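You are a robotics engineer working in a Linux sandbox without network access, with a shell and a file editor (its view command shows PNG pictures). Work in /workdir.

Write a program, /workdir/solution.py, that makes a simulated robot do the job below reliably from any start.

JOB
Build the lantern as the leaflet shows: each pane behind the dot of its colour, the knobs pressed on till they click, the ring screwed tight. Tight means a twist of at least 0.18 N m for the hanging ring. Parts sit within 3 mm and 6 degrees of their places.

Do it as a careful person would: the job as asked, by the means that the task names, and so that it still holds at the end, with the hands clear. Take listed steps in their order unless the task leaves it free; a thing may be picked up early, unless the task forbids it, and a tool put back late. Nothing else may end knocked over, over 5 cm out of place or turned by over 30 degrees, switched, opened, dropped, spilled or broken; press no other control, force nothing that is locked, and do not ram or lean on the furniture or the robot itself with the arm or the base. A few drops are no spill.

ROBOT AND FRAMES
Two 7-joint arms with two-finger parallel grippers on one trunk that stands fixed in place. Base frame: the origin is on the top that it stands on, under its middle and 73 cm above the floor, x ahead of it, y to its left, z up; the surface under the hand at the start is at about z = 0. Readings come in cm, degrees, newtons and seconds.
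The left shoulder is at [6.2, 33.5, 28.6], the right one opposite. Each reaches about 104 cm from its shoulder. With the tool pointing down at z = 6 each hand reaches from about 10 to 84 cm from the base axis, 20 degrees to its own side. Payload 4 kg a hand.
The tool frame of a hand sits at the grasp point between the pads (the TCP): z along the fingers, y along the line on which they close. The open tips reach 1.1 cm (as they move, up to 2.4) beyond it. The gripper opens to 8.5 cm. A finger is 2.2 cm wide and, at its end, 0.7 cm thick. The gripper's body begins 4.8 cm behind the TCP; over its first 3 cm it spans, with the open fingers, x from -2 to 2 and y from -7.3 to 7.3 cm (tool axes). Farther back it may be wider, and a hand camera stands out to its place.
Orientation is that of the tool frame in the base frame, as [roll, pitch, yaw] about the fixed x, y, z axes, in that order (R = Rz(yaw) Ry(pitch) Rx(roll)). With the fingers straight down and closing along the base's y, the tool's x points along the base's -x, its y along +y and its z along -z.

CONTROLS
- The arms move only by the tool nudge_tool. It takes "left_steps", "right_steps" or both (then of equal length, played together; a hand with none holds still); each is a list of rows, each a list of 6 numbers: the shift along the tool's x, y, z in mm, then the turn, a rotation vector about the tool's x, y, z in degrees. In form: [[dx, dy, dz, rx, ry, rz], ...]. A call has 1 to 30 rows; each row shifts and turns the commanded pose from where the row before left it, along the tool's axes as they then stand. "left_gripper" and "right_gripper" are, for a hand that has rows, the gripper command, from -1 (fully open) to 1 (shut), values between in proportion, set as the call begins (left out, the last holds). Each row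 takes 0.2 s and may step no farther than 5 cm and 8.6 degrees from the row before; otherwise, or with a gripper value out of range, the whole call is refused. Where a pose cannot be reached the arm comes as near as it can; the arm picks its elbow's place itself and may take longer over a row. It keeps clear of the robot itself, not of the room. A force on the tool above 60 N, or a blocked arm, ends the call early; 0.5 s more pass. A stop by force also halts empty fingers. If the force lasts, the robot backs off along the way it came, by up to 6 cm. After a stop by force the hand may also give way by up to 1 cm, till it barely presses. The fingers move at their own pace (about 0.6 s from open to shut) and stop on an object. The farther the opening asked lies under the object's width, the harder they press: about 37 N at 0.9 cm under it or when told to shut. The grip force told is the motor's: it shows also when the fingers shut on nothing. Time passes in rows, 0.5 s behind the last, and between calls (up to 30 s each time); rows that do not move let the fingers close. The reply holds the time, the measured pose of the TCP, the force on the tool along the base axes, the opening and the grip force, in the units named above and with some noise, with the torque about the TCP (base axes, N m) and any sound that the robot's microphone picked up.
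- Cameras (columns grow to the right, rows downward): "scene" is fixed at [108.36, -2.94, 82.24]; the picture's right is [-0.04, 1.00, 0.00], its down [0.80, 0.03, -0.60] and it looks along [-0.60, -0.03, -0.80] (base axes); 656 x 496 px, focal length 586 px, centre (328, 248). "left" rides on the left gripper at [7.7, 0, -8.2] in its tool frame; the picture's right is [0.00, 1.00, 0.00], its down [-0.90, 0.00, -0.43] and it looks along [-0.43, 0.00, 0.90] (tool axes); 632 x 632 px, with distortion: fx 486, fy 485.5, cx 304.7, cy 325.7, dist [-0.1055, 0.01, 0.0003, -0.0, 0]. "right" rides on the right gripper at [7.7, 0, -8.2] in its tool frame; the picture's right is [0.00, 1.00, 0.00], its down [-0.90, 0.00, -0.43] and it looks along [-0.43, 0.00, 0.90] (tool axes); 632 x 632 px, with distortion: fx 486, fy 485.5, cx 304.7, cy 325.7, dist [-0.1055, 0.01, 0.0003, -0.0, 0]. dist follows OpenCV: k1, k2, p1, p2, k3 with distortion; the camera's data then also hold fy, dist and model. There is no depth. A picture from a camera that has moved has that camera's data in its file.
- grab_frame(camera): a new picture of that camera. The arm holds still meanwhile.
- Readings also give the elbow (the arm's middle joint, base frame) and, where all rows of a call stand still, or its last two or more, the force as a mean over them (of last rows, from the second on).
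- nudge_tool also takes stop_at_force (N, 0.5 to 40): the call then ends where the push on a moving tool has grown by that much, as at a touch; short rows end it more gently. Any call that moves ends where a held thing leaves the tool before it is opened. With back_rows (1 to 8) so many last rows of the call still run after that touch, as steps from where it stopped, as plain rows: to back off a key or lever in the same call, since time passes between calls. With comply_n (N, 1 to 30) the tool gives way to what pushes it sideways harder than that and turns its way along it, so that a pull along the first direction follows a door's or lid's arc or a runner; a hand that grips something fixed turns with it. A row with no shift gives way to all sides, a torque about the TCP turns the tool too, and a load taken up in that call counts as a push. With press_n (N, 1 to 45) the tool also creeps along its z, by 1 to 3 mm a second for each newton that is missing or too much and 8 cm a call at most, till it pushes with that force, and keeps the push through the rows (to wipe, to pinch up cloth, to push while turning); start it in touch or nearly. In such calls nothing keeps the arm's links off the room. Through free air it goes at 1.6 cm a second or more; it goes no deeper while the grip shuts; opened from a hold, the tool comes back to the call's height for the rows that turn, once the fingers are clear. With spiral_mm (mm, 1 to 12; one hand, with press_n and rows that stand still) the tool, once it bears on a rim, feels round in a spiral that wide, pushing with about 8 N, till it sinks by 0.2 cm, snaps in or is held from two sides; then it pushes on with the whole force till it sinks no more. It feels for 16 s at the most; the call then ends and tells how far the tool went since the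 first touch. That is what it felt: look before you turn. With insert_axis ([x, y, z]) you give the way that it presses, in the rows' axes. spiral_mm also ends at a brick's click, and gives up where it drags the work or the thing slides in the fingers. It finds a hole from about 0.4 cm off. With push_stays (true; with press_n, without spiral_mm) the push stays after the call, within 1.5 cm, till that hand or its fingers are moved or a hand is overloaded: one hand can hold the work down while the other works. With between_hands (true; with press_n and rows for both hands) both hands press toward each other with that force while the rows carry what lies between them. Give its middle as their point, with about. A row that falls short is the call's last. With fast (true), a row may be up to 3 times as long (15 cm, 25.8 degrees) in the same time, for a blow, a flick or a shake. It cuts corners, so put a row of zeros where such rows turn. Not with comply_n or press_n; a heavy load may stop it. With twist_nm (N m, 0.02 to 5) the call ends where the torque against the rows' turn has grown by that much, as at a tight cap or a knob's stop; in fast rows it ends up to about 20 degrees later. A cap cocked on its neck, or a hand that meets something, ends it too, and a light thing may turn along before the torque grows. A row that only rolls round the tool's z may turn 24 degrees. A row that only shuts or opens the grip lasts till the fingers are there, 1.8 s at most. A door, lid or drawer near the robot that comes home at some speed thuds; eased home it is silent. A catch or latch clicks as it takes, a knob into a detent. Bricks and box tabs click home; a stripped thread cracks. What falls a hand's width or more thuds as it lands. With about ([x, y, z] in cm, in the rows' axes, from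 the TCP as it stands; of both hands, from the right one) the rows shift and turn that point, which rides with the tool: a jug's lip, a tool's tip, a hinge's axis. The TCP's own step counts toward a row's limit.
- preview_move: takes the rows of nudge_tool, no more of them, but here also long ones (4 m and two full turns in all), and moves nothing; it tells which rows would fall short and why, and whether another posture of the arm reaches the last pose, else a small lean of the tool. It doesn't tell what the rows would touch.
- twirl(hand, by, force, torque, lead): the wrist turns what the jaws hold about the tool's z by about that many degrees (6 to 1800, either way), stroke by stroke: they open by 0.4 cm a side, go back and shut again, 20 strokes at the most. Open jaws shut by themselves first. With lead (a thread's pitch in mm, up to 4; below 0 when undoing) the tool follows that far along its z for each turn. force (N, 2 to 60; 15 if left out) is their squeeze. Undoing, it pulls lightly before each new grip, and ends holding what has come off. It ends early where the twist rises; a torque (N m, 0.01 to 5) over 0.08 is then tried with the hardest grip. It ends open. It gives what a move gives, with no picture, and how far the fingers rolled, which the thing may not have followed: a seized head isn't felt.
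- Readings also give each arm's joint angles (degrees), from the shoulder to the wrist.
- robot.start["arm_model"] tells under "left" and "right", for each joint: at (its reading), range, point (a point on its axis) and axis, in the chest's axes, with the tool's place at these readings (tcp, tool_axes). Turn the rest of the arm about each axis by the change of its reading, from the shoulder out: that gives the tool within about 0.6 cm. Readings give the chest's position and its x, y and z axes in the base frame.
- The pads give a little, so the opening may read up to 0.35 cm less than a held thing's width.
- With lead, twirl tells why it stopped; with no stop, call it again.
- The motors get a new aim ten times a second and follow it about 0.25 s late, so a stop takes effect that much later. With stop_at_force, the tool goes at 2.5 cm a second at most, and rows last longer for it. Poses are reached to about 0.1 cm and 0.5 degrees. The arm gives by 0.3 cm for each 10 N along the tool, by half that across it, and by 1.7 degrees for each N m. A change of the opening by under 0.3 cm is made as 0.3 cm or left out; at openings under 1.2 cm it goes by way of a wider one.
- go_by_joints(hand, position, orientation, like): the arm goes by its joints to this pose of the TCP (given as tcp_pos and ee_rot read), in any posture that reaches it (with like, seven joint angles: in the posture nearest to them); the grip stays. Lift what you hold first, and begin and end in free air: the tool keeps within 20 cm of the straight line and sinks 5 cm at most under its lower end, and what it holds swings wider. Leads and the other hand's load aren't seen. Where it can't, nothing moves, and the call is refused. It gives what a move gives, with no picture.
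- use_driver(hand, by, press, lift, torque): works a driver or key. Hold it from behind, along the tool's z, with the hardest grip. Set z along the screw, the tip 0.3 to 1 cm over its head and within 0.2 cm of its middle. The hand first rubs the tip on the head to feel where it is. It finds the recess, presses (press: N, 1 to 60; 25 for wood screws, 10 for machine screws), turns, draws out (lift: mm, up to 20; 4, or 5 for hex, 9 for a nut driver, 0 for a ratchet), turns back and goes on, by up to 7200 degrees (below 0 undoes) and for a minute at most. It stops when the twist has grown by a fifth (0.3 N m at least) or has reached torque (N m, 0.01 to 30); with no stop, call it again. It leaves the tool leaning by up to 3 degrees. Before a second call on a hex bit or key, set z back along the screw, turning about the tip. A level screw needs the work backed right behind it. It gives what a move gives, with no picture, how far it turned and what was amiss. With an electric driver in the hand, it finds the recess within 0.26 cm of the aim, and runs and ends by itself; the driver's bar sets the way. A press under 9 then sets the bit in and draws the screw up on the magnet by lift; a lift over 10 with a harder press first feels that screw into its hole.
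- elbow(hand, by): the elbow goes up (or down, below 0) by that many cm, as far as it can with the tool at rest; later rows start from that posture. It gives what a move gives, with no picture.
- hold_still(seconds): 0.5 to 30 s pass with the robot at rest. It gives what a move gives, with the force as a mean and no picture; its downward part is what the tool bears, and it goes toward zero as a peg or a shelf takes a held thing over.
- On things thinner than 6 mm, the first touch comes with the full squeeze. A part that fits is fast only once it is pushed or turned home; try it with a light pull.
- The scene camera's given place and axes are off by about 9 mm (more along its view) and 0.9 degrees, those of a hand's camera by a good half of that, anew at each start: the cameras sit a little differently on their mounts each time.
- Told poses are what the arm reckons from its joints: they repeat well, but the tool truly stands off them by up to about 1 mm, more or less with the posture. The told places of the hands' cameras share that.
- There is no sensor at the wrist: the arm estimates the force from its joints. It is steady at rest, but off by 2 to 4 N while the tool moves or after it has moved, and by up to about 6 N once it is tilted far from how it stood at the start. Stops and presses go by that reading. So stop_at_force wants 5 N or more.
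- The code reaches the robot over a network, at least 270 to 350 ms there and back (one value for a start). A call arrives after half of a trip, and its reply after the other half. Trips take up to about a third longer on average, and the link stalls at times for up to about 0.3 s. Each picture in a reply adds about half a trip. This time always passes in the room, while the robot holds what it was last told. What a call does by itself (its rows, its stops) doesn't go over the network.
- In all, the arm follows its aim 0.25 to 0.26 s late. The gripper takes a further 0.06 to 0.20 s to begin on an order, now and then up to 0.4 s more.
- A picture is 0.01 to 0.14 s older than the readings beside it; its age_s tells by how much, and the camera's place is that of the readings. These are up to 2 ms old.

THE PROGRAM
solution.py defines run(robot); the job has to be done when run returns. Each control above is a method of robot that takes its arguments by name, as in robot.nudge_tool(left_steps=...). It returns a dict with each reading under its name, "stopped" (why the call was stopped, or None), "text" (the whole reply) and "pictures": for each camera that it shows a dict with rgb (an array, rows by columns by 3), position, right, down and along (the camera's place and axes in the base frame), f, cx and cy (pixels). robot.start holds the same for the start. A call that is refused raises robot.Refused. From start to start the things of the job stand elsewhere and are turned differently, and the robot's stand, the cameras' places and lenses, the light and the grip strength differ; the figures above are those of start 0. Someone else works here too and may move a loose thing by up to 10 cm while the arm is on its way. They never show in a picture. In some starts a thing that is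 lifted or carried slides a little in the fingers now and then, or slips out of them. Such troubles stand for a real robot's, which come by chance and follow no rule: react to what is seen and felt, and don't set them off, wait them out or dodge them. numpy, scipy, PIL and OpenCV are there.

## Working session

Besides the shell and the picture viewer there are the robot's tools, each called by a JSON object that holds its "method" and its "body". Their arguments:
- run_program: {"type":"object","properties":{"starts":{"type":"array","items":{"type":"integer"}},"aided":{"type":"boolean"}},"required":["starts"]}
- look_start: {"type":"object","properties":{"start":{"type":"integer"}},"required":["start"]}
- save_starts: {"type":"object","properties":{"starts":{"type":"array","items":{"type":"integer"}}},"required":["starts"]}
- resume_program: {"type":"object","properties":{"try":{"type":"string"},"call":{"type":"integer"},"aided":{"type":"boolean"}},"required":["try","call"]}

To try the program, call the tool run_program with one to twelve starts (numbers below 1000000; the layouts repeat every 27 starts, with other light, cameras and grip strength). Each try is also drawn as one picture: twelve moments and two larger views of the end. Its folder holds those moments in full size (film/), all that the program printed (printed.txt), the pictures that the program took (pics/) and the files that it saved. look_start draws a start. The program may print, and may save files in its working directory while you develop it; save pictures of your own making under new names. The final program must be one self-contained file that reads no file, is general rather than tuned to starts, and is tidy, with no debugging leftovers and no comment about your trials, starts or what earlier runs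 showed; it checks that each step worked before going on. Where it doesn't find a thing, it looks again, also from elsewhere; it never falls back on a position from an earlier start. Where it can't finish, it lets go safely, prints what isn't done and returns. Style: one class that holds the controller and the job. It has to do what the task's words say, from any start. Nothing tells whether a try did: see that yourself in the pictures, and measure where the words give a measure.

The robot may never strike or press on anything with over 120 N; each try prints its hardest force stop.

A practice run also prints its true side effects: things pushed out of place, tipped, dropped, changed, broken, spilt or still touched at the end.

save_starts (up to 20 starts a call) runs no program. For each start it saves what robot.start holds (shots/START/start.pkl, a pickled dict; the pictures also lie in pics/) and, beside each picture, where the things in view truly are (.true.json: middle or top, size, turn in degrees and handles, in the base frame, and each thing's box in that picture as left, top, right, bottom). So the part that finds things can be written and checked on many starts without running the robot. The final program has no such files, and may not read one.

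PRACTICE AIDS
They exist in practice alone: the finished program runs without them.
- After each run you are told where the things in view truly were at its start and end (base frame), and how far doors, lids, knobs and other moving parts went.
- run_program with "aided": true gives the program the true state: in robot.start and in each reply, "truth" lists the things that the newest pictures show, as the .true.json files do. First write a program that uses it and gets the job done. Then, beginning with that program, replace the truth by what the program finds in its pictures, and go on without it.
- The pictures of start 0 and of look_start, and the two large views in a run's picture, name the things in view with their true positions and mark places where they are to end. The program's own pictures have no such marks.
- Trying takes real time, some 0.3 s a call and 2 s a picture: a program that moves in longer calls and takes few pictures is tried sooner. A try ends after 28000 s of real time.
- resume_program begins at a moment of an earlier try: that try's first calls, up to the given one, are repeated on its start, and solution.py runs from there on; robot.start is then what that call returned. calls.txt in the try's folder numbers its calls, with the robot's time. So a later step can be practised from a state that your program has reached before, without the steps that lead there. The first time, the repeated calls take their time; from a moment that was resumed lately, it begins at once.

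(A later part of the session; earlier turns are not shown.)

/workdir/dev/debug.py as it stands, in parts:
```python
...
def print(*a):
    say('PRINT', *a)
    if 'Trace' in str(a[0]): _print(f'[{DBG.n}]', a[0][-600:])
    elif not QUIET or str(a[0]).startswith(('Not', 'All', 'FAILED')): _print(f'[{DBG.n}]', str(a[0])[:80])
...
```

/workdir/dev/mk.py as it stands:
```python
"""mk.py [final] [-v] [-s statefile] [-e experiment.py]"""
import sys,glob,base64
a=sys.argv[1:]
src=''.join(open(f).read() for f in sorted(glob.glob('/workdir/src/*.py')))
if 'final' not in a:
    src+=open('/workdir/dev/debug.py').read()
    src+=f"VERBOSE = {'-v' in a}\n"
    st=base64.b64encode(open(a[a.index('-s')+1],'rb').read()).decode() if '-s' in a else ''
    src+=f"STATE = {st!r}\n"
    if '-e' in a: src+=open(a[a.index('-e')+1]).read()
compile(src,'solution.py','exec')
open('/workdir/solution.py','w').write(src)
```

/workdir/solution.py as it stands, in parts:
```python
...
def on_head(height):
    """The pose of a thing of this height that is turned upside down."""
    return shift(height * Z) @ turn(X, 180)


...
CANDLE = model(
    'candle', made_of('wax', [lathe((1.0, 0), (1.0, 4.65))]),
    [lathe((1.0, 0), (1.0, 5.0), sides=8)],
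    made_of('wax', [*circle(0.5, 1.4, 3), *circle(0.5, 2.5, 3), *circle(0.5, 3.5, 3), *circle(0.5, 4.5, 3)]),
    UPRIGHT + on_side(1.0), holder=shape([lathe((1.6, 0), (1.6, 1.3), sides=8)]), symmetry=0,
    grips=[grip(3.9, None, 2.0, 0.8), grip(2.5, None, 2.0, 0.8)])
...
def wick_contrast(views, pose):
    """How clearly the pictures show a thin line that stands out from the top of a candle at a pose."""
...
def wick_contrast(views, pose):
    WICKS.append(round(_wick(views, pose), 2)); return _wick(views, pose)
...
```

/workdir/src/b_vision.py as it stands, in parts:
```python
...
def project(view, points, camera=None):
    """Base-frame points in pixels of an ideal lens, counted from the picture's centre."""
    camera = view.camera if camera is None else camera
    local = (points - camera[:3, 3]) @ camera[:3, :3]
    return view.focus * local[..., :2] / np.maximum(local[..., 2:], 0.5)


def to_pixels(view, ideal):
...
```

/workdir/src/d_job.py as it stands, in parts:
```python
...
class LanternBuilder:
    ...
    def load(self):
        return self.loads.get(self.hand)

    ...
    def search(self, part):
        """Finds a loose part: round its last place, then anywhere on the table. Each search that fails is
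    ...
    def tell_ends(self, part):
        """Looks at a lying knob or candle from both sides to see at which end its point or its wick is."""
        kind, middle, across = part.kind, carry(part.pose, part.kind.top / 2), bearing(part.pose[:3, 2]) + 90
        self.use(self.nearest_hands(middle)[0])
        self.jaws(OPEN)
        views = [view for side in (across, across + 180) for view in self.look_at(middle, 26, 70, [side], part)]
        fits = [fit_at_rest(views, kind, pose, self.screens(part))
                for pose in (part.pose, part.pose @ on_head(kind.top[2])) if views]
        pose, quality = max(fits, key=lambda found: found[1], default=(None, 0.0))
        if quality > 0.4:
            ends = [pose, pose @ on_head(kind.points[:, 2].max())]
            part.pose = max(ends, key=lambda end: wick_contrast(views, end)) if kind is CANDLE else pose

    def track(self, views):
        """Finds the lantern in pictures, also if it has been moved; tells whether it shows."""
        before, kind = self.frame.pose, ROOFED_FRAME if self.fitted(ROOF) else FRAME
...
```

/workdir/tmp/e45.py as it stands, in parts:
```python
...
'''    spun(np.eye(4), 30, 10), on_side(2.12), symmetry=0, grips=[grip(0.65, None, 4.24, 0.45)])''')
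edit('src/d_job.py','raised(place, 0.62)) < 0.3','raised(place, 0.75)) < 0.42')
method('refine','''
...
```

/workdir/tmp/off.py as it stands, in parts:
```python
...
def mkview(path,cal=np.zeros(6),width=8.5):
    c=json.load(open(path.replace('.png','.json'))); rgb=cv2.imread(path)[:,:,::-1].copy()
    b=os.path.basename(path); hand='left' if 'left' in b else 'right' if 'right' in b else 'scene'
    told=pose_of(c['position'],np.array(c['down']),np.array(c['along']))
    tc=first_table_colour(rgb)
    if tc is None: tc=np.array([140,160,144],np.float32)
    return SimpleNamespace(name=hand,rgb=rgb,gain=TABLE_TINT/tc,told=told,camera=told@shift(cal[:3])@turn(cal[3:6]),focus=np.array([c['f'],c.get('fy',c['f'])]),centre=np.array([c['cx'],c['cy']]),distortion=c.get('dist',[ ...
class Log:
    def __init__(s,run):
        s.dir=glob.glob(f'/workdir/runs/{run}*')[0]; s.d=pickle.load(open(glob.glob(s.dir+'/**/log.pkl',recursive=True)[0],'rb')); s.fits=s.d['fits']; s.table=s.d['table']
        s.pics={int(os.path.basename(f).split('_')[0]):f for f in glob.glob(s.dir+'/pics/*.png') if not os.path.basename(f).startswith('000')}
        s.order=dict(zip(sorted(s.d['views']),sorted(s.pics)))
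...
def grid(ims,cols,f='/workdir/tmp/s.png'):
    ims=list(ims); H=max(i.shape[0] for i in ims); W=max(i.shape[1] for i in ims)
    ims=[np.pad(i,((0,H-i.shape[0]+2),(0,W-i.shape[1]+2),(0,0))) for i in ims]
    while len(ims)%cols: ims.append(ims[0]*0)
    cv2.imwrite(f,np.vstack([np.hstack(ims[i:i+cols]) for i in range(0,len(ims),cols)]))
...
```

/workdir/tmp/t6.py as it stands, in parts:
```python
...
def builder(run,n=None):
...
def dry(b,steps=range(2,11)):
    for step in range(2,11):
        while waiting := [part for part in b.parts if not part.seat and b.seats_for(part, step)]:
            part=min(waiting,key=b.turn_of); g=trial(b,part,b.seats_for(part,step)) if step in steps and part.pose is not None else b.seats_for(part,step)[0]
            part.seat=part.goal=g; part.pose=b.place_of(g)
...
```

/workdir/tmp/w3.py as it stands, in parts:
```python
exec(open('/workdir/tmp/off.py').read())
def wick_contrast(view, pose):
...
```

{"method": "run_program", "body": {"starts": [6,33,50044,50038,50030,50037]}}

```text
start 6: the program ran to its end; ended at 942 s after 309 calls; force stops 0; side effects: none; picture: runs/040_start6/film.png
truly, at the start (base frame, cm): lantern frame middle [46.5, -6.9, 7.6], turned 122.0 degrees; lantern candlestick middle [33.6, 15.8, 4.6], turned 10.0 degrees; drip pan middle [37.9, 21.1, 1.4], turned 135.0 degrees; lantern candle middle [33.4, 6.8, 1.0], turned -135.0 degrees; red lantern pane middle [64.9, -19.3, 6.8], turned 135.0 degrees; yellow lantern pane middle [65.8, -28.4, 6.8], turned 135.0 degrees; green lantern pane middle [66.9, -13.1, 6.8], turned 135.0 degrees; blue lantern pane middle [72.0, -26.4, 6.8], turned 135.0 degrees; red lantern pane middle [56.7, -27.5, 6.8], turned 135.0 degrees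; yellow lantern pane middle [74.0, -20.1, 6.8], turned 135.0 degrees; green lantern pane middle [58.7, -21.3, 6.8], turned 135.0 degrees; blue lantern pane middle [63.8, -34.6, 6.8], turned 135.0 degrees; lantern roof middle [16.7, 20.1, 5.0], turned 25.0 degrees; lantern crown middle [31.8, 27.3, 1.7], turned 135.0 degrees; smoke hood middle [29.1, 34.6, 1.4], turned 133.0 degrees; acorn knob middle [69.4, -7.1, 1.9], turned 135.0 degrees
truly, at the end (base frame, cm): lantern frame middle [46.5, -6.9, 7.6], turned 122.0 degrees; lantern candlestick middle [46.6, -6.9, 5.6], turned 116.0 degrees; drip pan middle [46.5, -6.9, 7.7], turned -6.0 degrees; red lantern pane middle [64.9, -19.3, 6.8], turned 135.0 degrees; yellow lantern pane middle [65.8, -28.4, 6.8], turned 135.0 degrees; green lantern pane middle [66.9, -13.1, 6.8], turned 135.0 degrees; blue lantern pane middle [72.0, -26.4, 6.8], turned 135.0 degrees; red lantern pane middle [56.7, -27.5, 6.8], turned 135.0 degrees; yellow lantern pane middle [74.0, -20.1, 6.8], turned 135.0 degrees; green lantern pane middle [58.7, -21.3, 6.8], turned 135.0 degrees; blue lantern pane middle [63.8, -34.6, 6.8], turned 135.0 degrees; lantern roof middle [46.5, -7.0, 18.1], turned 122.0 degrees; lantern crown middle [31.8, 27.3, 1.7], turned 135.0 degrees; smoke hood middle [29.1, 34.6, 1.4], turned 133.0 degrees; acorn knob middle [69.4, -7.1, 1.9], turned 135.0 degrees; acorn knob middle [73.3, -10.9, 1.9], turned 135.0 degrees
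[116] ENDS candle turned 180 moved 4.66 [0.81, 0.01] (31.61 8.51 0
[124] candle: it is not where it was seen before
[141] ENDS candle turned 0 moved 0.14 [0.01, 0.94] (29.68 0.36 1
[187] SEATED candle [0.22] tries 3
[220] ENDS knob turned 1 moved 0.05 [] (80.30 -19.30
[248] ENDS knob turned 1 moved 0.13 [] (61.40 3.35 0
[308] All parts are fitted.

start 33: the program ran to its end; ended at 967 s after 335 calls; force stops 0; side effects: none; picture: runs/040_start33/film.png
truly, at the start (base frame, cm): lantern frame middle [46.5, -6.9, 7.6], turned 122.0 degrees; lantern candlestick middle [33.6, 15.8, 4.6], turned 10.0 degrees; drip pan middle [37.9, 21.1, 1.4], turned 135.0 degrees; lantern candle middle [33.4, 6.8, 1.0], turned -135.0 degrees; red lantern pane middle [64.9, -19.3, 6.8], turned 135.0 degrees; yellow lantern pane middle [65.8, -28.4, 6.8], turned 135.0 degrees; green lantern pane middle [66.9, -13.1, 6.8], turned 135.0 degrees; blue lantern pane middle [72.0, -26.4, 6.8], turned 135.0 degrees; red lantern pane middle [56.7, -27.5, 6.8], turned 135.0 degrees; yellow lantern pane middle [74.0, -20.1, 6.8], turned 135.0 degrees; green lantern pane middle [58.7, -21.3, 6.8], turned 135.0 degrees; blue lantern pane middle [63.8, -34.6, 6.8], turned 135.0 degrees; lantern roof middle [16.7, 20.1, 5.0], turned 25.0 degrees; lantern crown middle [31.8, 27.3, 1.7], turned 135.0 degrees; smoke hood middle [29.1, 34.6, 1.4], turned 133.0 degrees; acorn knob middle [69.4, -7.1, 1.9], turned 135.0 degrees
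truly, at the end (base frame, cm): lantern frame middle [46.5, -6.9, 7.6], turned 122.0 degrees; lantern candlestick middle [46.5, -6.9, 5.6], turned 146.0 degrees; drip pan middle [46.5, -6.9, 7.7], turned 54.0 degrees; red lantern pane middle [64.9, -19.3, 6.8], turned 135.0 degrees; yellow lantern pane middle [65.8, -28.4, 6.8], turned 135.0 degrees; green lantern pane middle [66.9, -13.1, 6.8], turned 135.0 degrees; blue lantern pane middle [72.0, -26.4, 6.8], turned 135.0 degrees; red lantern pane middle [56.7, -27.5, 6.8], turned 135.0 degrees; yellow lantern pane middle [74.0, -20.1, 6.8], turned 135.0 degrees; green lantern pane middle [58.7, -21.3, 6.8], turned 135.0 degrees; blue lantern pane middle [63.8, -34.6, 6.8], turned 135.0 degrees; lantern roof middle [46.6, -7.0, 18.1], turned -148.0 degrees; lantern crown middle [31.8, 27.3, 1.7], turned 135.0 degrees; smoke hood middle [29.1, 34.6, 1.4], turned 133.0 degrees; acorn knob middle [69.4, -7.1, 1.9], turned 135.0 degrees; acorn knob middle [73.3, -10.9, 1.9], turned 135.0 degrees
[117] ENDS candle turned 180 moved 4.74 [0.62, 0.04] (31.70 8.52 0
[146] ENDS candle turned 0 moved 0.07 [0.5, 0.03] (55.47 4.58 0
[194] SEATED candle [0.5, 0.03, 0.29] tries 2
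[201] roof: it is not where it was seen before
[241] ENDS knob turned 1 moved 0.03 [] (80.34 -19.43
[269] ENDS knob turned 1 moved 0.14 [] (61.88 2.81 0
[334] All parts are fitted.

start 50044: the program ran to its end; ended at 1381 s after 468 calls; force stops 0; side effects: none; picture: runs/040_start50044/film.png
truly, at the start (base frame, cm): lantern frame middle [45.5, -2.4, 7.6], turned 168.0 degrees; lantern candlestick middle [30.1, 17.5, 4.6], turned 21.0 degrees; drip pan middle [39.6, 20.9, 1.4], turned 135.0 degrees; lantern candle middle [29.6, 10.0, 3.3], turned 135.0 degrees; red lantern pane middle [65.2, -19.0, 6.8], turned 135.0 degrees; yellow lantern pane middle [66.0, -28.0, 6.8], turned 135.0 degrees; green lantern pane middle [67.2, -12.7, 6.8], turned 135.0 degrees; blue lantern pane middle [72.3, -26.0, 6.8], turned 135.0 degrees; red lantern pane middle [57.0, -27.2, 6.8], turned 135.0 degrees; yellow lantern pane middle [74.2, -19.8, 6.8], turned 135.0 degrees; green lantern pane middle [59.0, -20.9, 6.8], turned 135.0 degrees; blue lantern pane middle [64.1, -34.2, 6.8], turned 135.0 degrees; lantern roof middle [11.7, 16.8, 5.0], turned -136.0 degrees; lantern crown middle [26.7, 24.4, 1.7], turned 28.0 degrees; smoke hood middle [21.4, 29.1, 1.4], turned -150.0 degrees; acorn knob middle [69.6, -6.7, 1.9], turned 135.0 degrees
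truly, at the end (base frame, cm): lantern frame middle [45.5, -2.5, 7.6], turned 168.0 degrees; lantern candlestick middle [45.5, -2.5, 5.6], turned -51.0 degrees; red lantern pane middle [65.2, -19.0, 6.8], turned 135.0 degrees; yellow lantern pane middle [66.0, -28.0, 6.8], turned 135.0 degrees; green lantern pane middle [67.2, -12.7, 6.8], turned 135.0 degrees; blue lantern pane middle [72.3, -26.0, 6.8], turned 135.0 degrees; red lantern pane middle [57.0, -27.2, 6.8], turned 135.0 degrees; yellow lantern pane middle [74.2, -19.8, 6.8], turned 135.0 degrees; green lantern pane middle [59.0, -20.9, 6.8], turned 135.0 degrees; blue lantern pane middle [64.1, -34.2, 6.8], turned 135.0 degrees; lantern roof middle [45.5, -2.5, 18.1], turned -12.0 degrees; lantern crown middle [26.7, 24.4, 1.7], turned 29.0 degrees; smoke hood middle [21.4, 29.1, 1.4], turned -150.0 degrees; acorn knob middle [69.7, -6.7, 1.9], turned 135.0 degrees; acorn knob middle [38.7, -6.9, 15.3], turned -114.0 degrees; acorn knob middle [77.4, -14.5, 1.9], turned 135.0 degrees
[127] drop: TEST DROP from (55.52 9.63 7.63 tilt 40.0 yaw -47.9 ax 106)
[143] ENDS candle turned 180 moved 4.63 [0.71, 0.02] (55.95 8.09 1
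[168] SEATED candle [0.71, 0.02, 0.34] tries 1
[201] ENDS knob turned 1 moved 0.14 [] (73.80 -11.90
[237] ENDS knob turned 0 moved 0.10 [] (52.49 11.22 
[271] ENDS knob turned 2 moved 0.08 [] (81.50 -19.47
[271] knob: it can neither be grasped nor pushed
[293] ENDS knob turned 0 moved 0.03 [] (81.52 -19.49
[293] knob: it can neither be grasped nor pushed
[315] ENDS knob turned 0 moved 0.01 [] (81.50 -19.47
[315] knob: it can neither be grasped nor pushed
[378] ENDS knob turned 0 moved 0.02 [] (81.50 -19.47
[378] knob: it can neither be grasped nor pushed
[400] ENDS knob turned 0 moved 0.02 [] (81.50 -19.47
[400] knob: it can neither be grasped nor pushed
[422] ENDS knob turned 0 moved 0.04 [] (81.51 -19.48
[422] knob: it can neither be grasped nor pushed
[444] ENDS knob turned 1 moved 0.03 [] (81.51 -19.48
[444] knob: it can neither be grasped nor pushed
[466] ENDS knob turned 0 moved 0.02 [] (81.49 -19.48
[466] knob: it can neither be grasped nor pushed
[466] FAILED knob
[468] Not fitted: knob.

start 50038: the program ran to its end; ended at 1085 s after 360 calls; force stops 0; side effects: none; picture: runs/040_start50038/film.png
truly, at the start (base frame, cm): lantern frame middle [51.1, -0.9, 7.6], turned -35.0 degrees; lantern candlestick middle [33.0, 11.9, 4.6], turned -22.0 degrees; drip pan middle [41.5, 16.5, 1.4], turned 124.0 degrees; lantern candle middle [29.6, 7.7, 3.3], turned 124.0 degrees; red lantern pane middle [65.5, -18.4, 6.8], turned 136.0 degrees; yellow lantern pane middle [66.4, -27.4, 6.8], turned 136.0 degrees; green lantern pane middle [67.4, -12.2, 6.8], turned 136.0 degrees; blue lantern pane middle [72.6, -25.4, 6.8], turned 136.0 degrees; red lantern pane middle [57.3, -26.7, 6.8], turned 136.0 degrees; yellow lantern pane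 middle [74.5, -19.2, 6.8], turned 136.0 degrees; green lantern pane middle [59.3, -20.4, 6.8], turned 136.0 degrees; blue lantern pane middle [64.5, -33.7, 6.8], turned 136.0 degrees; lantern roof middle [15.1, 15.2, 5.0], turned 129.0 degrees; lantern crown middle [36.1, 21.5, 1.7], turned 41.0 degrees; smoke hood middle [23.8, 29.3, 1.4], turned 18.0 degrees; acorn knob middle [69.8, -6.1, 1.9], turned 136.0 degrees
truly, at the end (base frame, cm): lantern frame middle [51.1, -0.9, 7.6], turned -35.0 degrees; lantern candlestick middle [51.1, -0.9, 5.6], turned 120.0 degrees; drip pan middle [51.2, -0.9, 7.7], turned 5.0 degrees; red lantern pane middle [65.5, -18.4, 6.8], turned 136.0 degrees; yellow lantern pane middle [66.4, -27.4, 6.8], turned 136.0 degrees; green lantern pane middle [67.4, -12.2, 6.8], turned 136.0 degrees; blue lantern pane middle [72.6, -25.4, 6.8], turned 136.0 degrees; red lantern pane middle [57.3, -26.7, 6.8], turned 136.0 degrees; yellow lantern pane middle [74.5, -19.2, 6.8], turned 136.0 degrees; green lantern pane middle [59.3, -20.4, 6.8], turned 136.0 degrees; blue lantern pane middle [64.5, -33.7, 6.8], turned 136.0 degrees; lantern roof middle [51.1, -0.9, 18.1], turned 55.0 degrees; lantern crown middle [36.1, 21.5, 1.7], turned 41.0 degrees; smoke hood middle [23.8, 29.3, 1.4], turned 18.0 degrees; acorn knob middle [69.8, -6.1, 1.9], turned 136.0 degrees; acorn knob middle [73.7, -10.0, 1.9], turned 136.0 degrees
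[127] drop: TEST DROP from (30.44 -3.81 7.57 tilt 40.0 yaw 72.4 ax -15)
[144] ENDS candle turned 180 moved 4.71 [0.02, 0.73] (28.82 -3.37 
[190] SEATED candle [0.46] tries 2
[224] ENDS knob turned 4 moved 0.12 [] (76.68 -11.12
[258] ENDS knob turned 2 moved 0.14 [] (53.23 14.64 
[289] ENDS knob turned 1 moved 0.18 [] (51.49 19.32 
[299] knob: it is not where it was seen before
[321] ENDS knob turned 1 moved 0.05 [] (57.22 10.54 
[359] All parts are fitted.

start 50030: the program ran to its end; ended at 1146 s after 394 calls; force stops 0; side effects: none; picture: runs/040_start50030/film.png
truly, at the start (base frame, cm): lantern frame middle [46.5, -2.0, 7.6], turned 19.0 degrees; lantern candlestick middle [40.9, 8.9, 2.5], turned 35.0 degrees; drip pan middle [41.2, 20.7, 1.4], turned -113.0 degrees; lantern candle middle [29.6, 14.1, 3.3], turned -166.0 degrees; red lantern pane middle [65.2, -19.0, 6.8], turned 135.0 degrees; yellow lantern pane middle [66.0, -28.0, 6.8], turned 135.0 degrees; green lantern pane middle [67.2, -12.7, 6.8], turned 135.0 degrees; blue lantern pane middle [72.3, -26.0, 6.8], turned 135.0 degrees; red lantern pane middle [57.0, -27.2, 6.8], turned 135.0 degrees; yellow lantern pane middle [74.2, -19.8, 6.8], turned 135.0 degrees; green lantern pane middle [59.0, -20.9, 6.8], turned 135.0 degrees; blue lantern pane middle [64.1, -34.2, 6.8], turned 135.0 degrees; lantern roof middle [14.4, 16.8, 5.0], turned -155.0 degrees; lantern crown middle [37.2, 27.3, 1.7], turned 133.0 degrees; smoke hood middle [21.9, 32.0, 1.4], turned -64.0 degrees; acorn knob middle [69.6, -6.7, 1.9], turned 135.0 degrees
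truly, at the end (base frame, cm): lantern frame middle [46.5, -2.0, 7.6], turned 19.0 degrees; lantern candlestick middle [46.6, -2.0, 5.6], turned 110.0 degrees; drip pan middle [46.7, -2.0, 7.7], turned -12.0 degrees; red lantern pane middle [65.2, -19.0, 6.8], turned 135.0 degrees; yellow lantern pane middle [66.0, -28.0, 6.8], turned 135.0 degrees; green lantern pane middle [67.2, -12.7, 6.8], turned 135.0 degrees; blue lantern pane middle [72.3, -26.0, 6.8], turned 135.0 degrees; red lantern pane middle [57.0, -27.2, 6.8], turned 135.0 degrees; yellow lantern pane middle [74.2, -19.8, 6.8], turned 135.0 degrees; green lantern pane middle [59.0, -20.9, 6.8], turned 135.0 degrees; blue lantern pane middle [64.1, -34.2, 6.8], turned 135.0 degrees; lantern roof middle [46.5, -2.0, 18.1], turned -71.0 degrees; lantern crown middle [37.2, 27.3, 1.7], turned 133.0 degrees; smoke hood middle [21.9, 32.0, 1.4], turned -64.0 degrees; acorn knob middle [69.6, -6.7, 1.9], turned 135.0 degrees; acorn knob middle [73.5, -10.6, 1.9], turned 135.0 degrees
[87] candlestick: it is out of reach
[164] drop: TEST DROP from (52.11 15.33 7.62 tilt 39.8 yaw -68.5 ax 84)
[180] ENDS candle turned 180 moved 4.70 [0.0, 0.78] (52.01 13.54 
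[205] SEATED candle [0.0, 0.78, 0.71] tries 1
[238] ENDS knob turned 1 moved 0.11 [] (80.72 -21.06
[238] knob: it can neither be grasped nor pushed
[260] ENDS knob turned 0 moved 0.01 [] (80.71 -21.04
[260] knob: it can neither be grasped nor pushed
[282] ENDS knob turned 0 moved 0.01 [] (80.73 -21.03
[282] knob: it can neither be grasped nor pushed
[304] ENDS knob turned 1 moved 0.00 [] (80.70 -21.04
[304] knob: it can neither be grasped nor pushed
[326] ENDS knob turned 1 moved 0.02 [] (80.71 -21.05
[326] knob: it can neither be grasped nor pushed
[348] ENDS knob turned 1 moved 0.02 [] (80.69 -21.04
[348] knob: it can neither be grasped nor pushed
[370] ENDS knob turned 1 moved 0.02 [] (80.72 -21.05
[370] knob: it can neither be grasped nor pushed
[392] ENDS knob turned 1 moved 0.03 [] (80.72 -21.04
[392] knob: it can neither be grasped nor pushed
[392] FAILED knob
[394] Not fitted: knob.

start 50037: the program ran to its end; ended at 1015 s after 344 calls; force stops 0; side effects: none; picture: runs/040_start50037/film.png
truly, at the start (base frame, cm): lantern frame middle [46.5, -6.9, 7.6], turned 122.0 degrees; lantern candlestick middle [33.6, 15.8, 4.6], turned 10.0 degrees; drip pan middle [37.9, 21.1, 1.4], turned 135.0 degrees; lantern candle middle [33.4, 6.8, 1.0], turned -135.0 degrees; red lantern pane middle [64.9, -19.3, 6.8], turned 135.0 degrees; yellow lantern pane middle [65.8, -28.4, 6.8], turned 135.0 degrees; green lantern pane middle [66.9, -13.1, 6.8], turned 135.0 degrees; blue lantern pane middle [72.0, -26.4, 6.8], turned 135.0 degrees; red lantern pane middle [56.7, -27.5, 6.8], turned 135.0 degrees; yellow lantern pane middle [74.0, -20.1, 6.8], turned 135.0 degrees; green lantern pane middle [58.7, -21.3, 6.8], turned 135.0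 degrees; blue lantern pane middle [63.8, -34.6, 6.8], turned 135.0 degrees; lantern roof middle [16.7, 20.1, 5.0], turned 25.0 degrees; lantern crown middle [31.8, 27.3, 1.7], turned 135.0 degrees; smoke hood middle [29.1, 34.6, 1.4], turned 133.0 degrees; acorn knob middle [69.4, -7.1, 1.9], turned 135.0 degrees
truly, at the end (base frame, cm): lantern frame middle [46.5, -6.9, 7.6], turned 122.0 degrees; lantern candlestick middle [46.5, -7.0, 5.6], turned 166.0 degrees; drip pan middle [46.5, -7.0, 7.7], turned 55.0 degrees; red lantern pane middle [64.9, -19.3, 6.8], turned 135.0 degrees; yellow lantern pane middle [65.8, -28.4, 6.8], turned 135.0 degrees; green lantern pane middle [66.9, -13.1, 6.8], turned 135.0 degrees; blue lantern pane middle [72.0, -26.4, 6.8], turned 135.0 degrees; red lantern pane middle [56.7, -27.5, 6.8], turned 135.0 degrees; yellow lantern pane middle [74.0, -20.1, 6.8], turned 135.0 degrees; green lantern pane middle [58.7, -21.3, 6.8], turned 135.0 degrees; blue lantern pane middle [63.8, -34.6, 6.8], turned 135.0 degrees; lantern roof middle [46.6, -7.0, 18.1], turned 122.0 degrees; lantern crown middle [31.8, 27.3, 1.7], turned 135.0 degrees; smoke hood middle [29.1, 34.7, 1.4], turned 134.0 degrees; acorn knob middle [69.4, -7.1, 1.9], turned 135.0 degrees; acorn knob middle [73.3, -10.9, 1.9], turned 135.0 degrees
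[76] candlestick: something is in the way: stopped in row 7 (left hand): the held thi
[147] ENDS candle turned 180 moved 4.65 [] (31.66 8.53 0
[151] candle: it is not where it was seen before
[166] ENDS candle turned 0 moved 0.04 [0.01, 0.32] (37.52 11.21 
[210] SEATED candle [0.18] tries 3
[243] ENDS knob turned 2 moved 0.09 [] (80.22 -19.31
[271] ENDS knob turned 1 moved 0.13 [] (61.51 3.44 0
[289] knob: something is in the way: stopped in row 14 (right hand): the held thing le
[344] All parts are fitted.
```

```bash
cd /workdir && cat > tmp/v8.py <<'EOF'
exec(open('/workdir/tmp/off.py').read())
import re
def crop(v,pt,r,tag):
    c=to_pixels(v,project(v,pt[None]))[0]; h=int(r*v.focus[0]/np.linalg.norm(v.camera[:3,3]-pt))
    im=cv2.getRectSubPix(v.rgb[:,:,::-1].copy(),(2*h,2*h),(float(c[0]),float(c[1]))); im=cv2.resize(im,(240,240),interpolation=cv2.INTER_CUBIC)
    cv2.putText(im,tag,(3,12),0,.42,(0,0,255),1); return im
ims=[]
for run,(x,y) in {6:(46.5,-6.9),33:(46.5,-6.9),50044:(45.5,-2.5),50038:(51.1,-.9),50030:(46.5,-2),50037:(46.5,-6.9)}.items():
    d=f'runs/040_start{run}'; n=int(re.search(r'\[(\d+)\] SEATED',open(d+'/printed.txt').read()).group(1))
    fs=sorted(glob.glob(d+'/pics/*.png'),key=lambda f:int(os.path.basename(f).split('_')[0]))
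    L=pickle.load(open(d+'/log.pkl','rb')); ks=sorted(L['views']); 
    fs=[f for f in fs if not os.path.basename(f).startswith('000')]
    i=max(j for j,k in enumerate(ks) if k<=n); f=fs[i]
    ims.append(crop(mkview(f),np.array([x,y,11.5]),3.5,f'{run} {os.path.basename(f)}'))
grid(ims,6)
EOF
python3 tmp/v8.py
```

```text
(no output)
```

View /workdir/tmp/s.png

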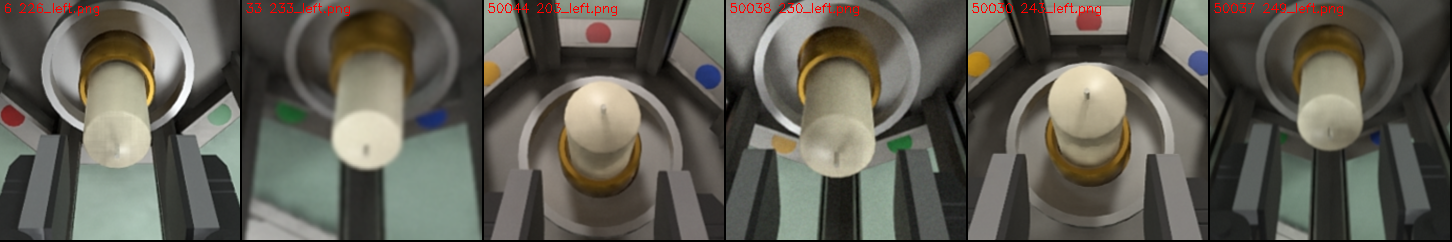

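```bash
cd /workdir && cat tmp/off.py tmp/t6.py; ls runs/040_start50044 runs/040_start50030 | grep state | tr '\n' ' '
```

```text
import sys,time,json,glob,os,pickle
src=''.join(open(f).read() for f in sorted(glob.glob('/workdir/src/*.py')))
exec(compile(src,'core','exec'))
np.set_printoptions(suppress=True,linewidth=200)
KINDS = {k.name: k for k in [FRAME, ROOFED_FRAME, CANDLESTICK, PAN, CANDLE, ROOF, KNOB, CROWN, HOOD, RING, *PANES.values()]}
def mkview(path,cal=np.zeros(6),width=8.5):
    c=json.load(open(path.replace('.png','.json'))); rgb=cv2.imread(path)[:,:,::-1].copy()
    b=os.path.basename(path); hand='left' if 'left' in b else 'right' if 'right' in b else 'scene'
    told=pose_of(c['position'],np.array(c['down']),np.array(c['along']))
    tc=first_table_colour(rgb)
    if tc is None: tc=np.array([140,160,144],np.float32)
    return SimpleNamespace(name=hand,rgb=rgb,gain=TABLE_TINT/tc,told=told,camera=told@shift(cal[:3])@turn(cal[3:6]),focus=np.array([c['f'],c.get('fy',c['f'])]),centre=np.array([c['cx'],c['cy']]),distortion=c.get('dist',[0]*5),maps={},screens=[] if hand=='scene' else [(gripper(width).front,told@inverse(CAMERA_MOUNT))])
class Log:
    def __init__(s,run):
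        s.dir=glob.glob(f'/workdir/runs/{run}*')[0]; s.d=pickle.load(open(glob.glob(s.dir+'/**/log.pkl',recursive=True)[0],'rb')); s.fits=s.d['fits']; s.table=s.d['table']
        s.pics={int(os.path.basename(f).split('_')[0]):f for f in glob.glob(s.dir+'/pics/*.png') if not os.path.basename(f).startswith('000')}
        s.order=dict(zip(sorted(s.d['views']),sorted(s.pics)))
    def view(s,n,camera=None):
        d=dict(s.d['views'][n]); v=SimpleNamespace(**d,rgb=cv2.imread(s.pics[s.order[n]])[:,:,::-1].copy(),maps={})
        v.screens=[] if v.name=='scene' else [(gripper(v.width).front,v.tool)]
        if camera is not None: v.camera=camera
        return v
    def fit(s,i):
        f=SimpleNamespace(**s.fits[i]); f.views=[s.view(n,c) for n,c in f.views]; f.kind=KINDS[f.kind]; f.screens=[(KINDS.get(k,HOLDER),p) for k,p in f.screens if k]; return f
    def state(s,n):
        import zlib; return pickle.loads(zlib.decompress(open(glob.glob(s.dir+f'/**/state_{n}.z',recursive=True)[0],'rb').read()))
def draw(view,items,screens=[],sc=1,crop=None,mat=None,tag=None):
    im=view.rgb[:,:,::-1].copy() if mat is None else cv2.cvtColor(likeness(view,mat),cv2.COLOR_GRAY2BGR)
    x0=y0=0
    if crop:
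        c=to_pixels(view,project(view,carry(items[0][1],items[0][0].points)))
        if crop=='auto': crop=int(np.clip((c.max(0)-c.min(0)).max()*1.3+20,60,632)); sc=sc/crop
        c=(c.min(0)+c.max(0))/2
        x0,y0=np.clip(c-crop/2,0,632-crop).astype(int); im=im[y0:y0+crop,x0:x0+crop]
    im=cv2.resize(im,None,fx=sc,fy=sc,interpolation=cv2.INTER_CUBIC)
    for kind,pose in items:
        m=match_edges(view,kind,pose,.12,[x for x in screens if x[1] is not pose]); px=to_pixels(view,project(view,carry(pose,m.points)))
        for p,w in zip(px,m.borne):
            cv2.circle(im,tuple((((p-[x0,y0]+.5)*sc-.5)*8).astype(int)),8 if sc>1.2 else 4,(255,255,0) if w>.5 else (255,0,255),-1,cv2.LINE_AA,3)
    if tag: cv2.putText(im,str(tag),(3,14),0,.5,(0,0,255),1)
    return im
def grid(ims,cols,f='/workdir/tmp/s.png'):
    ims=list(ims); H=max(i.shape[0] for i in ims); W=max(i.shape[1] for i in ims)
    ims=[np.pad(i,((0,H-i.shape[0]+2),(0,W-i.shape[1]+2),(0,0))) for i in ims]
    while len(ims)%cols: ims.append(ims[0]*0)
    cv2.imwrite(f,np.vstack([np.hstack(ims[i:i+cols]) for i in range(0,len(ims),cols)]))
def desc(T): return 'None' if T is None else f"{T[:3,3].round(2)} tilt {tilt(T):.1f} yaw {bearing(T[:3,0]):.1f} ax {bearing(T[:3,2]):.0f}"
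def chart_im(t):
    im=np.zeros(GRID.shape[:2]+(3,),np.uint8); im[t.top]=(90,90,90); im[t.bare]=(120,200,120); im[t.heights>.5]=(40,80,140); im[t.heights>11]=(0,140,255); im[t.heights>20]=(255,255,255); return im
if os.path.exists('/workdir/tmp/s.png'): os.remove('/workdir/tmp/s.png')
exec(open('/workdir/tmp/off.py').read())
def builder(run,n=None):
    L=Log(run); n=n or min(int(f.split('_')[-1][:-2]) for f in glob.glob(L.dir+'/**/state_*',recursive=True)); st=L.state(n); b=LanternBuilder.__new__(LanternBuilder)
    def thing(d): return SimpleNamespace(**{'tries':0, 'misses':0, 'origin':None, **d, 'tried':[], 'kind': KINDS[d['kind']], **{k: None if d.get(k) is None else SEATS[d[k]] for k in ('seat','goal')}})
    vars(b).update(st['d']); b.frame = thing(st['frame']); b.parts = [thing(p) for p in st['parts']]; b.loads = {}
    s=int(L.dir.split('start')[-1]); f=f'/workdir/shots/{s}/start.pkl'
    if not hasattr(b.arms['left'],'spin'):
        start=pickle.load(open(f,'rb')); b.arms={h:read_arm(start,h) for h in HANDS}
    for a in b.arms.values(): a.columns=np.vstack([COLUMN + a.points[0] * [1, side, 0] for side in (1, -1)])
    b.frame.sure=True
    if not hasattr(b.table,'boards'):
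        b.table.boards=np.minimum(b.table.heights,BOARD)
        if L.pics:
            s0=L.state(min(int(f.split('_')[-1][:-2]) for f in glob.glob(L.dir+'/state_*.z'))); views=[L.view(m) for m in sorted(L.d['views'])[:len(b.lookouts)+1]]
            for v in views: v.camera=v.told@b.mounts[v.name]
            b.table=chart(views,[(KINDS[p['kind']],p['pose']) for p in s0['parts']+[s0['frame']] if p['pose'] is not None]+[(HOLDER,p) for p in s0['d']['holders']])
    if not hasattr(b.table,'space'): H=b.table.heights; b.table.heights=np.where(H==12,8.5,H); b.table.space=ndimage.distance_transform_edt(H<2)*CELL
    b.update_floor(); b.log=L
    return b
def trial(b,part,goals):
    for i in range(4):
        t=time.time(); b.update_floor(); p0=part.pose
        r=b.choose(part,goals)
        if not r:
            for along in b.ways_out(part):
                if ps:=b.pushers(part,along): break
            else: print('  '*i+part.kind.name,desc(part.pose),'FAIL','%.1fs'%(time.time()-t)); return goals[0]
            c,h,tool=min(ps,key=lambda p:p[0]); print('  '*i+part.kind.name,desc(part.pose),f'SHOVE {bearing(along):.0f} {h} cost {c:.2f}',desc(tool),'%.1fs'%(time.time()-t)); part.pose=moved(part.pose,SHOVE*along); continue
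        c,g,pose=b.placing(b.arms[r.hand],part,r.hold,r.way,r.goals); tool=part.pose@inverse(r.hold); t2=pose@inverse(r.hold)
        print('  '*i+part.kind.name,desc(part.pose),f'cost {r.cost:.2f} (place {c:.2f}) {r.hand} h {r.way.height} w {r.way.width} aside {carry(r.hold,r.way.height*Z)[0]:.2f} lean {180-tilt(tool):.0f}->{180-tilt(t2):.0f} to {"seat" if g.host else "air %s"%pose[:3,3].round() if g.onward is not None else "stand" if stands(pose) else "lie"}','j7 %.0f'%solve(b.arms[r.hand],t2)[6] if part.kind is RING else '','%.1fs'%(time.time()-t),flush=True)
        if g.host: return g
        if g.onward is not None:
            o=OTHER[r.hand]; way=part.kind.grips[0]; t3=pose@inverse(g.onward); part.pose=pose
            gp=gap(gripper(way.width+1.6),t3,carry(t2,gripper(r.way.width).skin)); gq=gap(gripper(r.way.width+.7),t2,carry(t3,gripper(way.width).skin))
            n=b.placing(b.arms[o],part,g.onward,way,goals)
            print('  '*i+'   onward',o,desc(t3),'strain %.2f gaps %.2f %.2f'%(strain(b.arms[o],t3),gp,gq),'seat cost',n and round(n[0],2),'giver',desc(t2))
            return n[1] if n else goals[0]
        part.pose=settled(part.kind,pose)
    return goals[0]
def dry(b,steps=range(2,11)):
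    for step in range(2,11):
        while waiting := [part for part in b.parts if not part.seat and b.seats_for(part, step)]:
            part=min(waiting,key=b.turn_of); g=trial(b,part,b.seats_for(part,step)) if step in steps and part.pose is not None else b.seats_for(part,step)[0]
            part.seat=part.goal=g; part.pose=b.place_of(g)
if __name__=='__main__':
    for r in sys.argv[2:]: print('==',r); dry(builder(r),eval(sys.argv[1]))
state_123.z state_164.z state_205.z state_228.z state_238.z state_260.z state_282.z state_304.z state_326.z state_348.z state_370.z state_63.z state_83.z state_87.z state_127.z state_168.z state_191.z state_228.z state_261.z state_271.z state_293.z state_315.z state_355.z state_378.z state_400.z state_422.z state_444.z state_63.z state_86.z 
```

```bash
cd /workdir && cat > tmp/t50.py <<'EOF'
__name__='x'
exec(open('/workdir/tmp/t6.py').read())
for r,n in (('040_start50044',271),('040_start50030',238)):
    print('==',r); dry(builder(r,n),[7])
EOF
python3 tmp/t50.py 2>&1 | cut -c1-200
```

```text
== 040_start50044
knob [ 81.5  -19.47   1.55] tilt 90.0 yaw 12.0 ax -78 cost 2.66 (place 0.26) right h 1.07 w 2.15 aside -0.40 lean 15->15 to lie  2.4s
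  knob [50.71 14.64  0.75] tilt 90.0 yaw -78.0 ax -168 cost 4.72 (place 1.14) right h 0.95 w 1.5 aside -0.75 lean 45->45 to seat  2.1s
knob [62.  2.  0.] tilt 0.0 yaw -22.5 ax 0 cost 0.55 (place 0.55) left h 0.95 w 1.5 aside 0.00 lean 0->0 to seat  1.0s
knob [69.81 -6.66  0.8 ] tilt 0.0 yaw 0.9 ax 143 cost 0.56 (place 0.55) right h 0.95 w 1.5 aside -0.00 lean 0->0 to seat  0.7s
knob [ 77.59 -14.44   0.8 ] tilt 0.0 yaw 6.0 ax 47 cost 1.28 (place 0.78) right h 0.95 w 1.5 aside 0.00 lean 15->15 to seat  1.0s
== 040_start50030
knob [ 80.72 -21.06   1.55] tilt 90.0 yaw 122.8 ax 33 cost 2.01 (place 0.97) right h 0.95 w 1.5 aside 0.00 lean 15->15 to lie  2.7s
  knob [50.61 13.88  0.75] tilt 90.0 yaw -117.2 ax 153 cost 3.89 (place 1.14) right h 0.95 w 1.5 aside -0.75 lean 45->45 to seat  2.0s
knob [69.74 -6.66  0.78] tilt 0.0 yaw 21.7 ax 77 cost 0.56 (place 0.55) right h 0.95 w 1.5 aside 0.00 lean 0->0 to seat  1.1s
knob [ 73.64 -10.56   0.79] tilt 0.0 yaw 5.7 ax -147 cost 1.21 (place 0.71) right h 0.95 w 1.5 aside -0.00 lean 15->15 to seat  1.7s
knob [ 77.54 -14.47   0.8 ] tilt 0.0 yaw -10.7 ax 107 cost 1.30 (place 0.80) right h 0.95 w 1.5 aside -0.00 lean 15->15 to seat  1.2s
```

```bash
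cd /workdir && python3 - <<'EOF'
p='src/d_job.py'; s=open(p).read()
old="""        if quality > 0.4:
            ends = [pose, pose @ on_head(kind.points[:, 2].max())]
            part.pose = max(ends, key=lambda end: wick_contrast(views, end)) if kind is CANDLE else pose
"""
new="""        if quality > 0.4:
            part.pose = pose
        if kind is CANDLE:
            ends = part.pose, part.pose @ on_head(kind.points[:, 2].max())
            part.pose = max(ends, key=lambda end: wick_contrast(views, end))
"""
assert old in s
open(p,'w').write(s.replace(old,new))
EOF
python3 dev/mk.py final && cp solution.py tmp/final_041.py && cp -r src tmp/src_bak_041 && awk 'length>120' solution.py | wc -l && wc -l solution.py && grep -nE "open\(|pickle|import |DBG|truth" solution.py; python3 -m pyflakes solution.py 2>&1 | head
```

```text
0
1952 solution.py
7:import functools
8:import itertools
9:import math
10:from types import SimpleNamespace
12:import cv2
13:import numpy as np
14:from scipy import ndimage
15:from scipy.spatial import ConvexHull
16:from scipy.spatial.transform import Rotation
python3.13: No module named pyflakes
```

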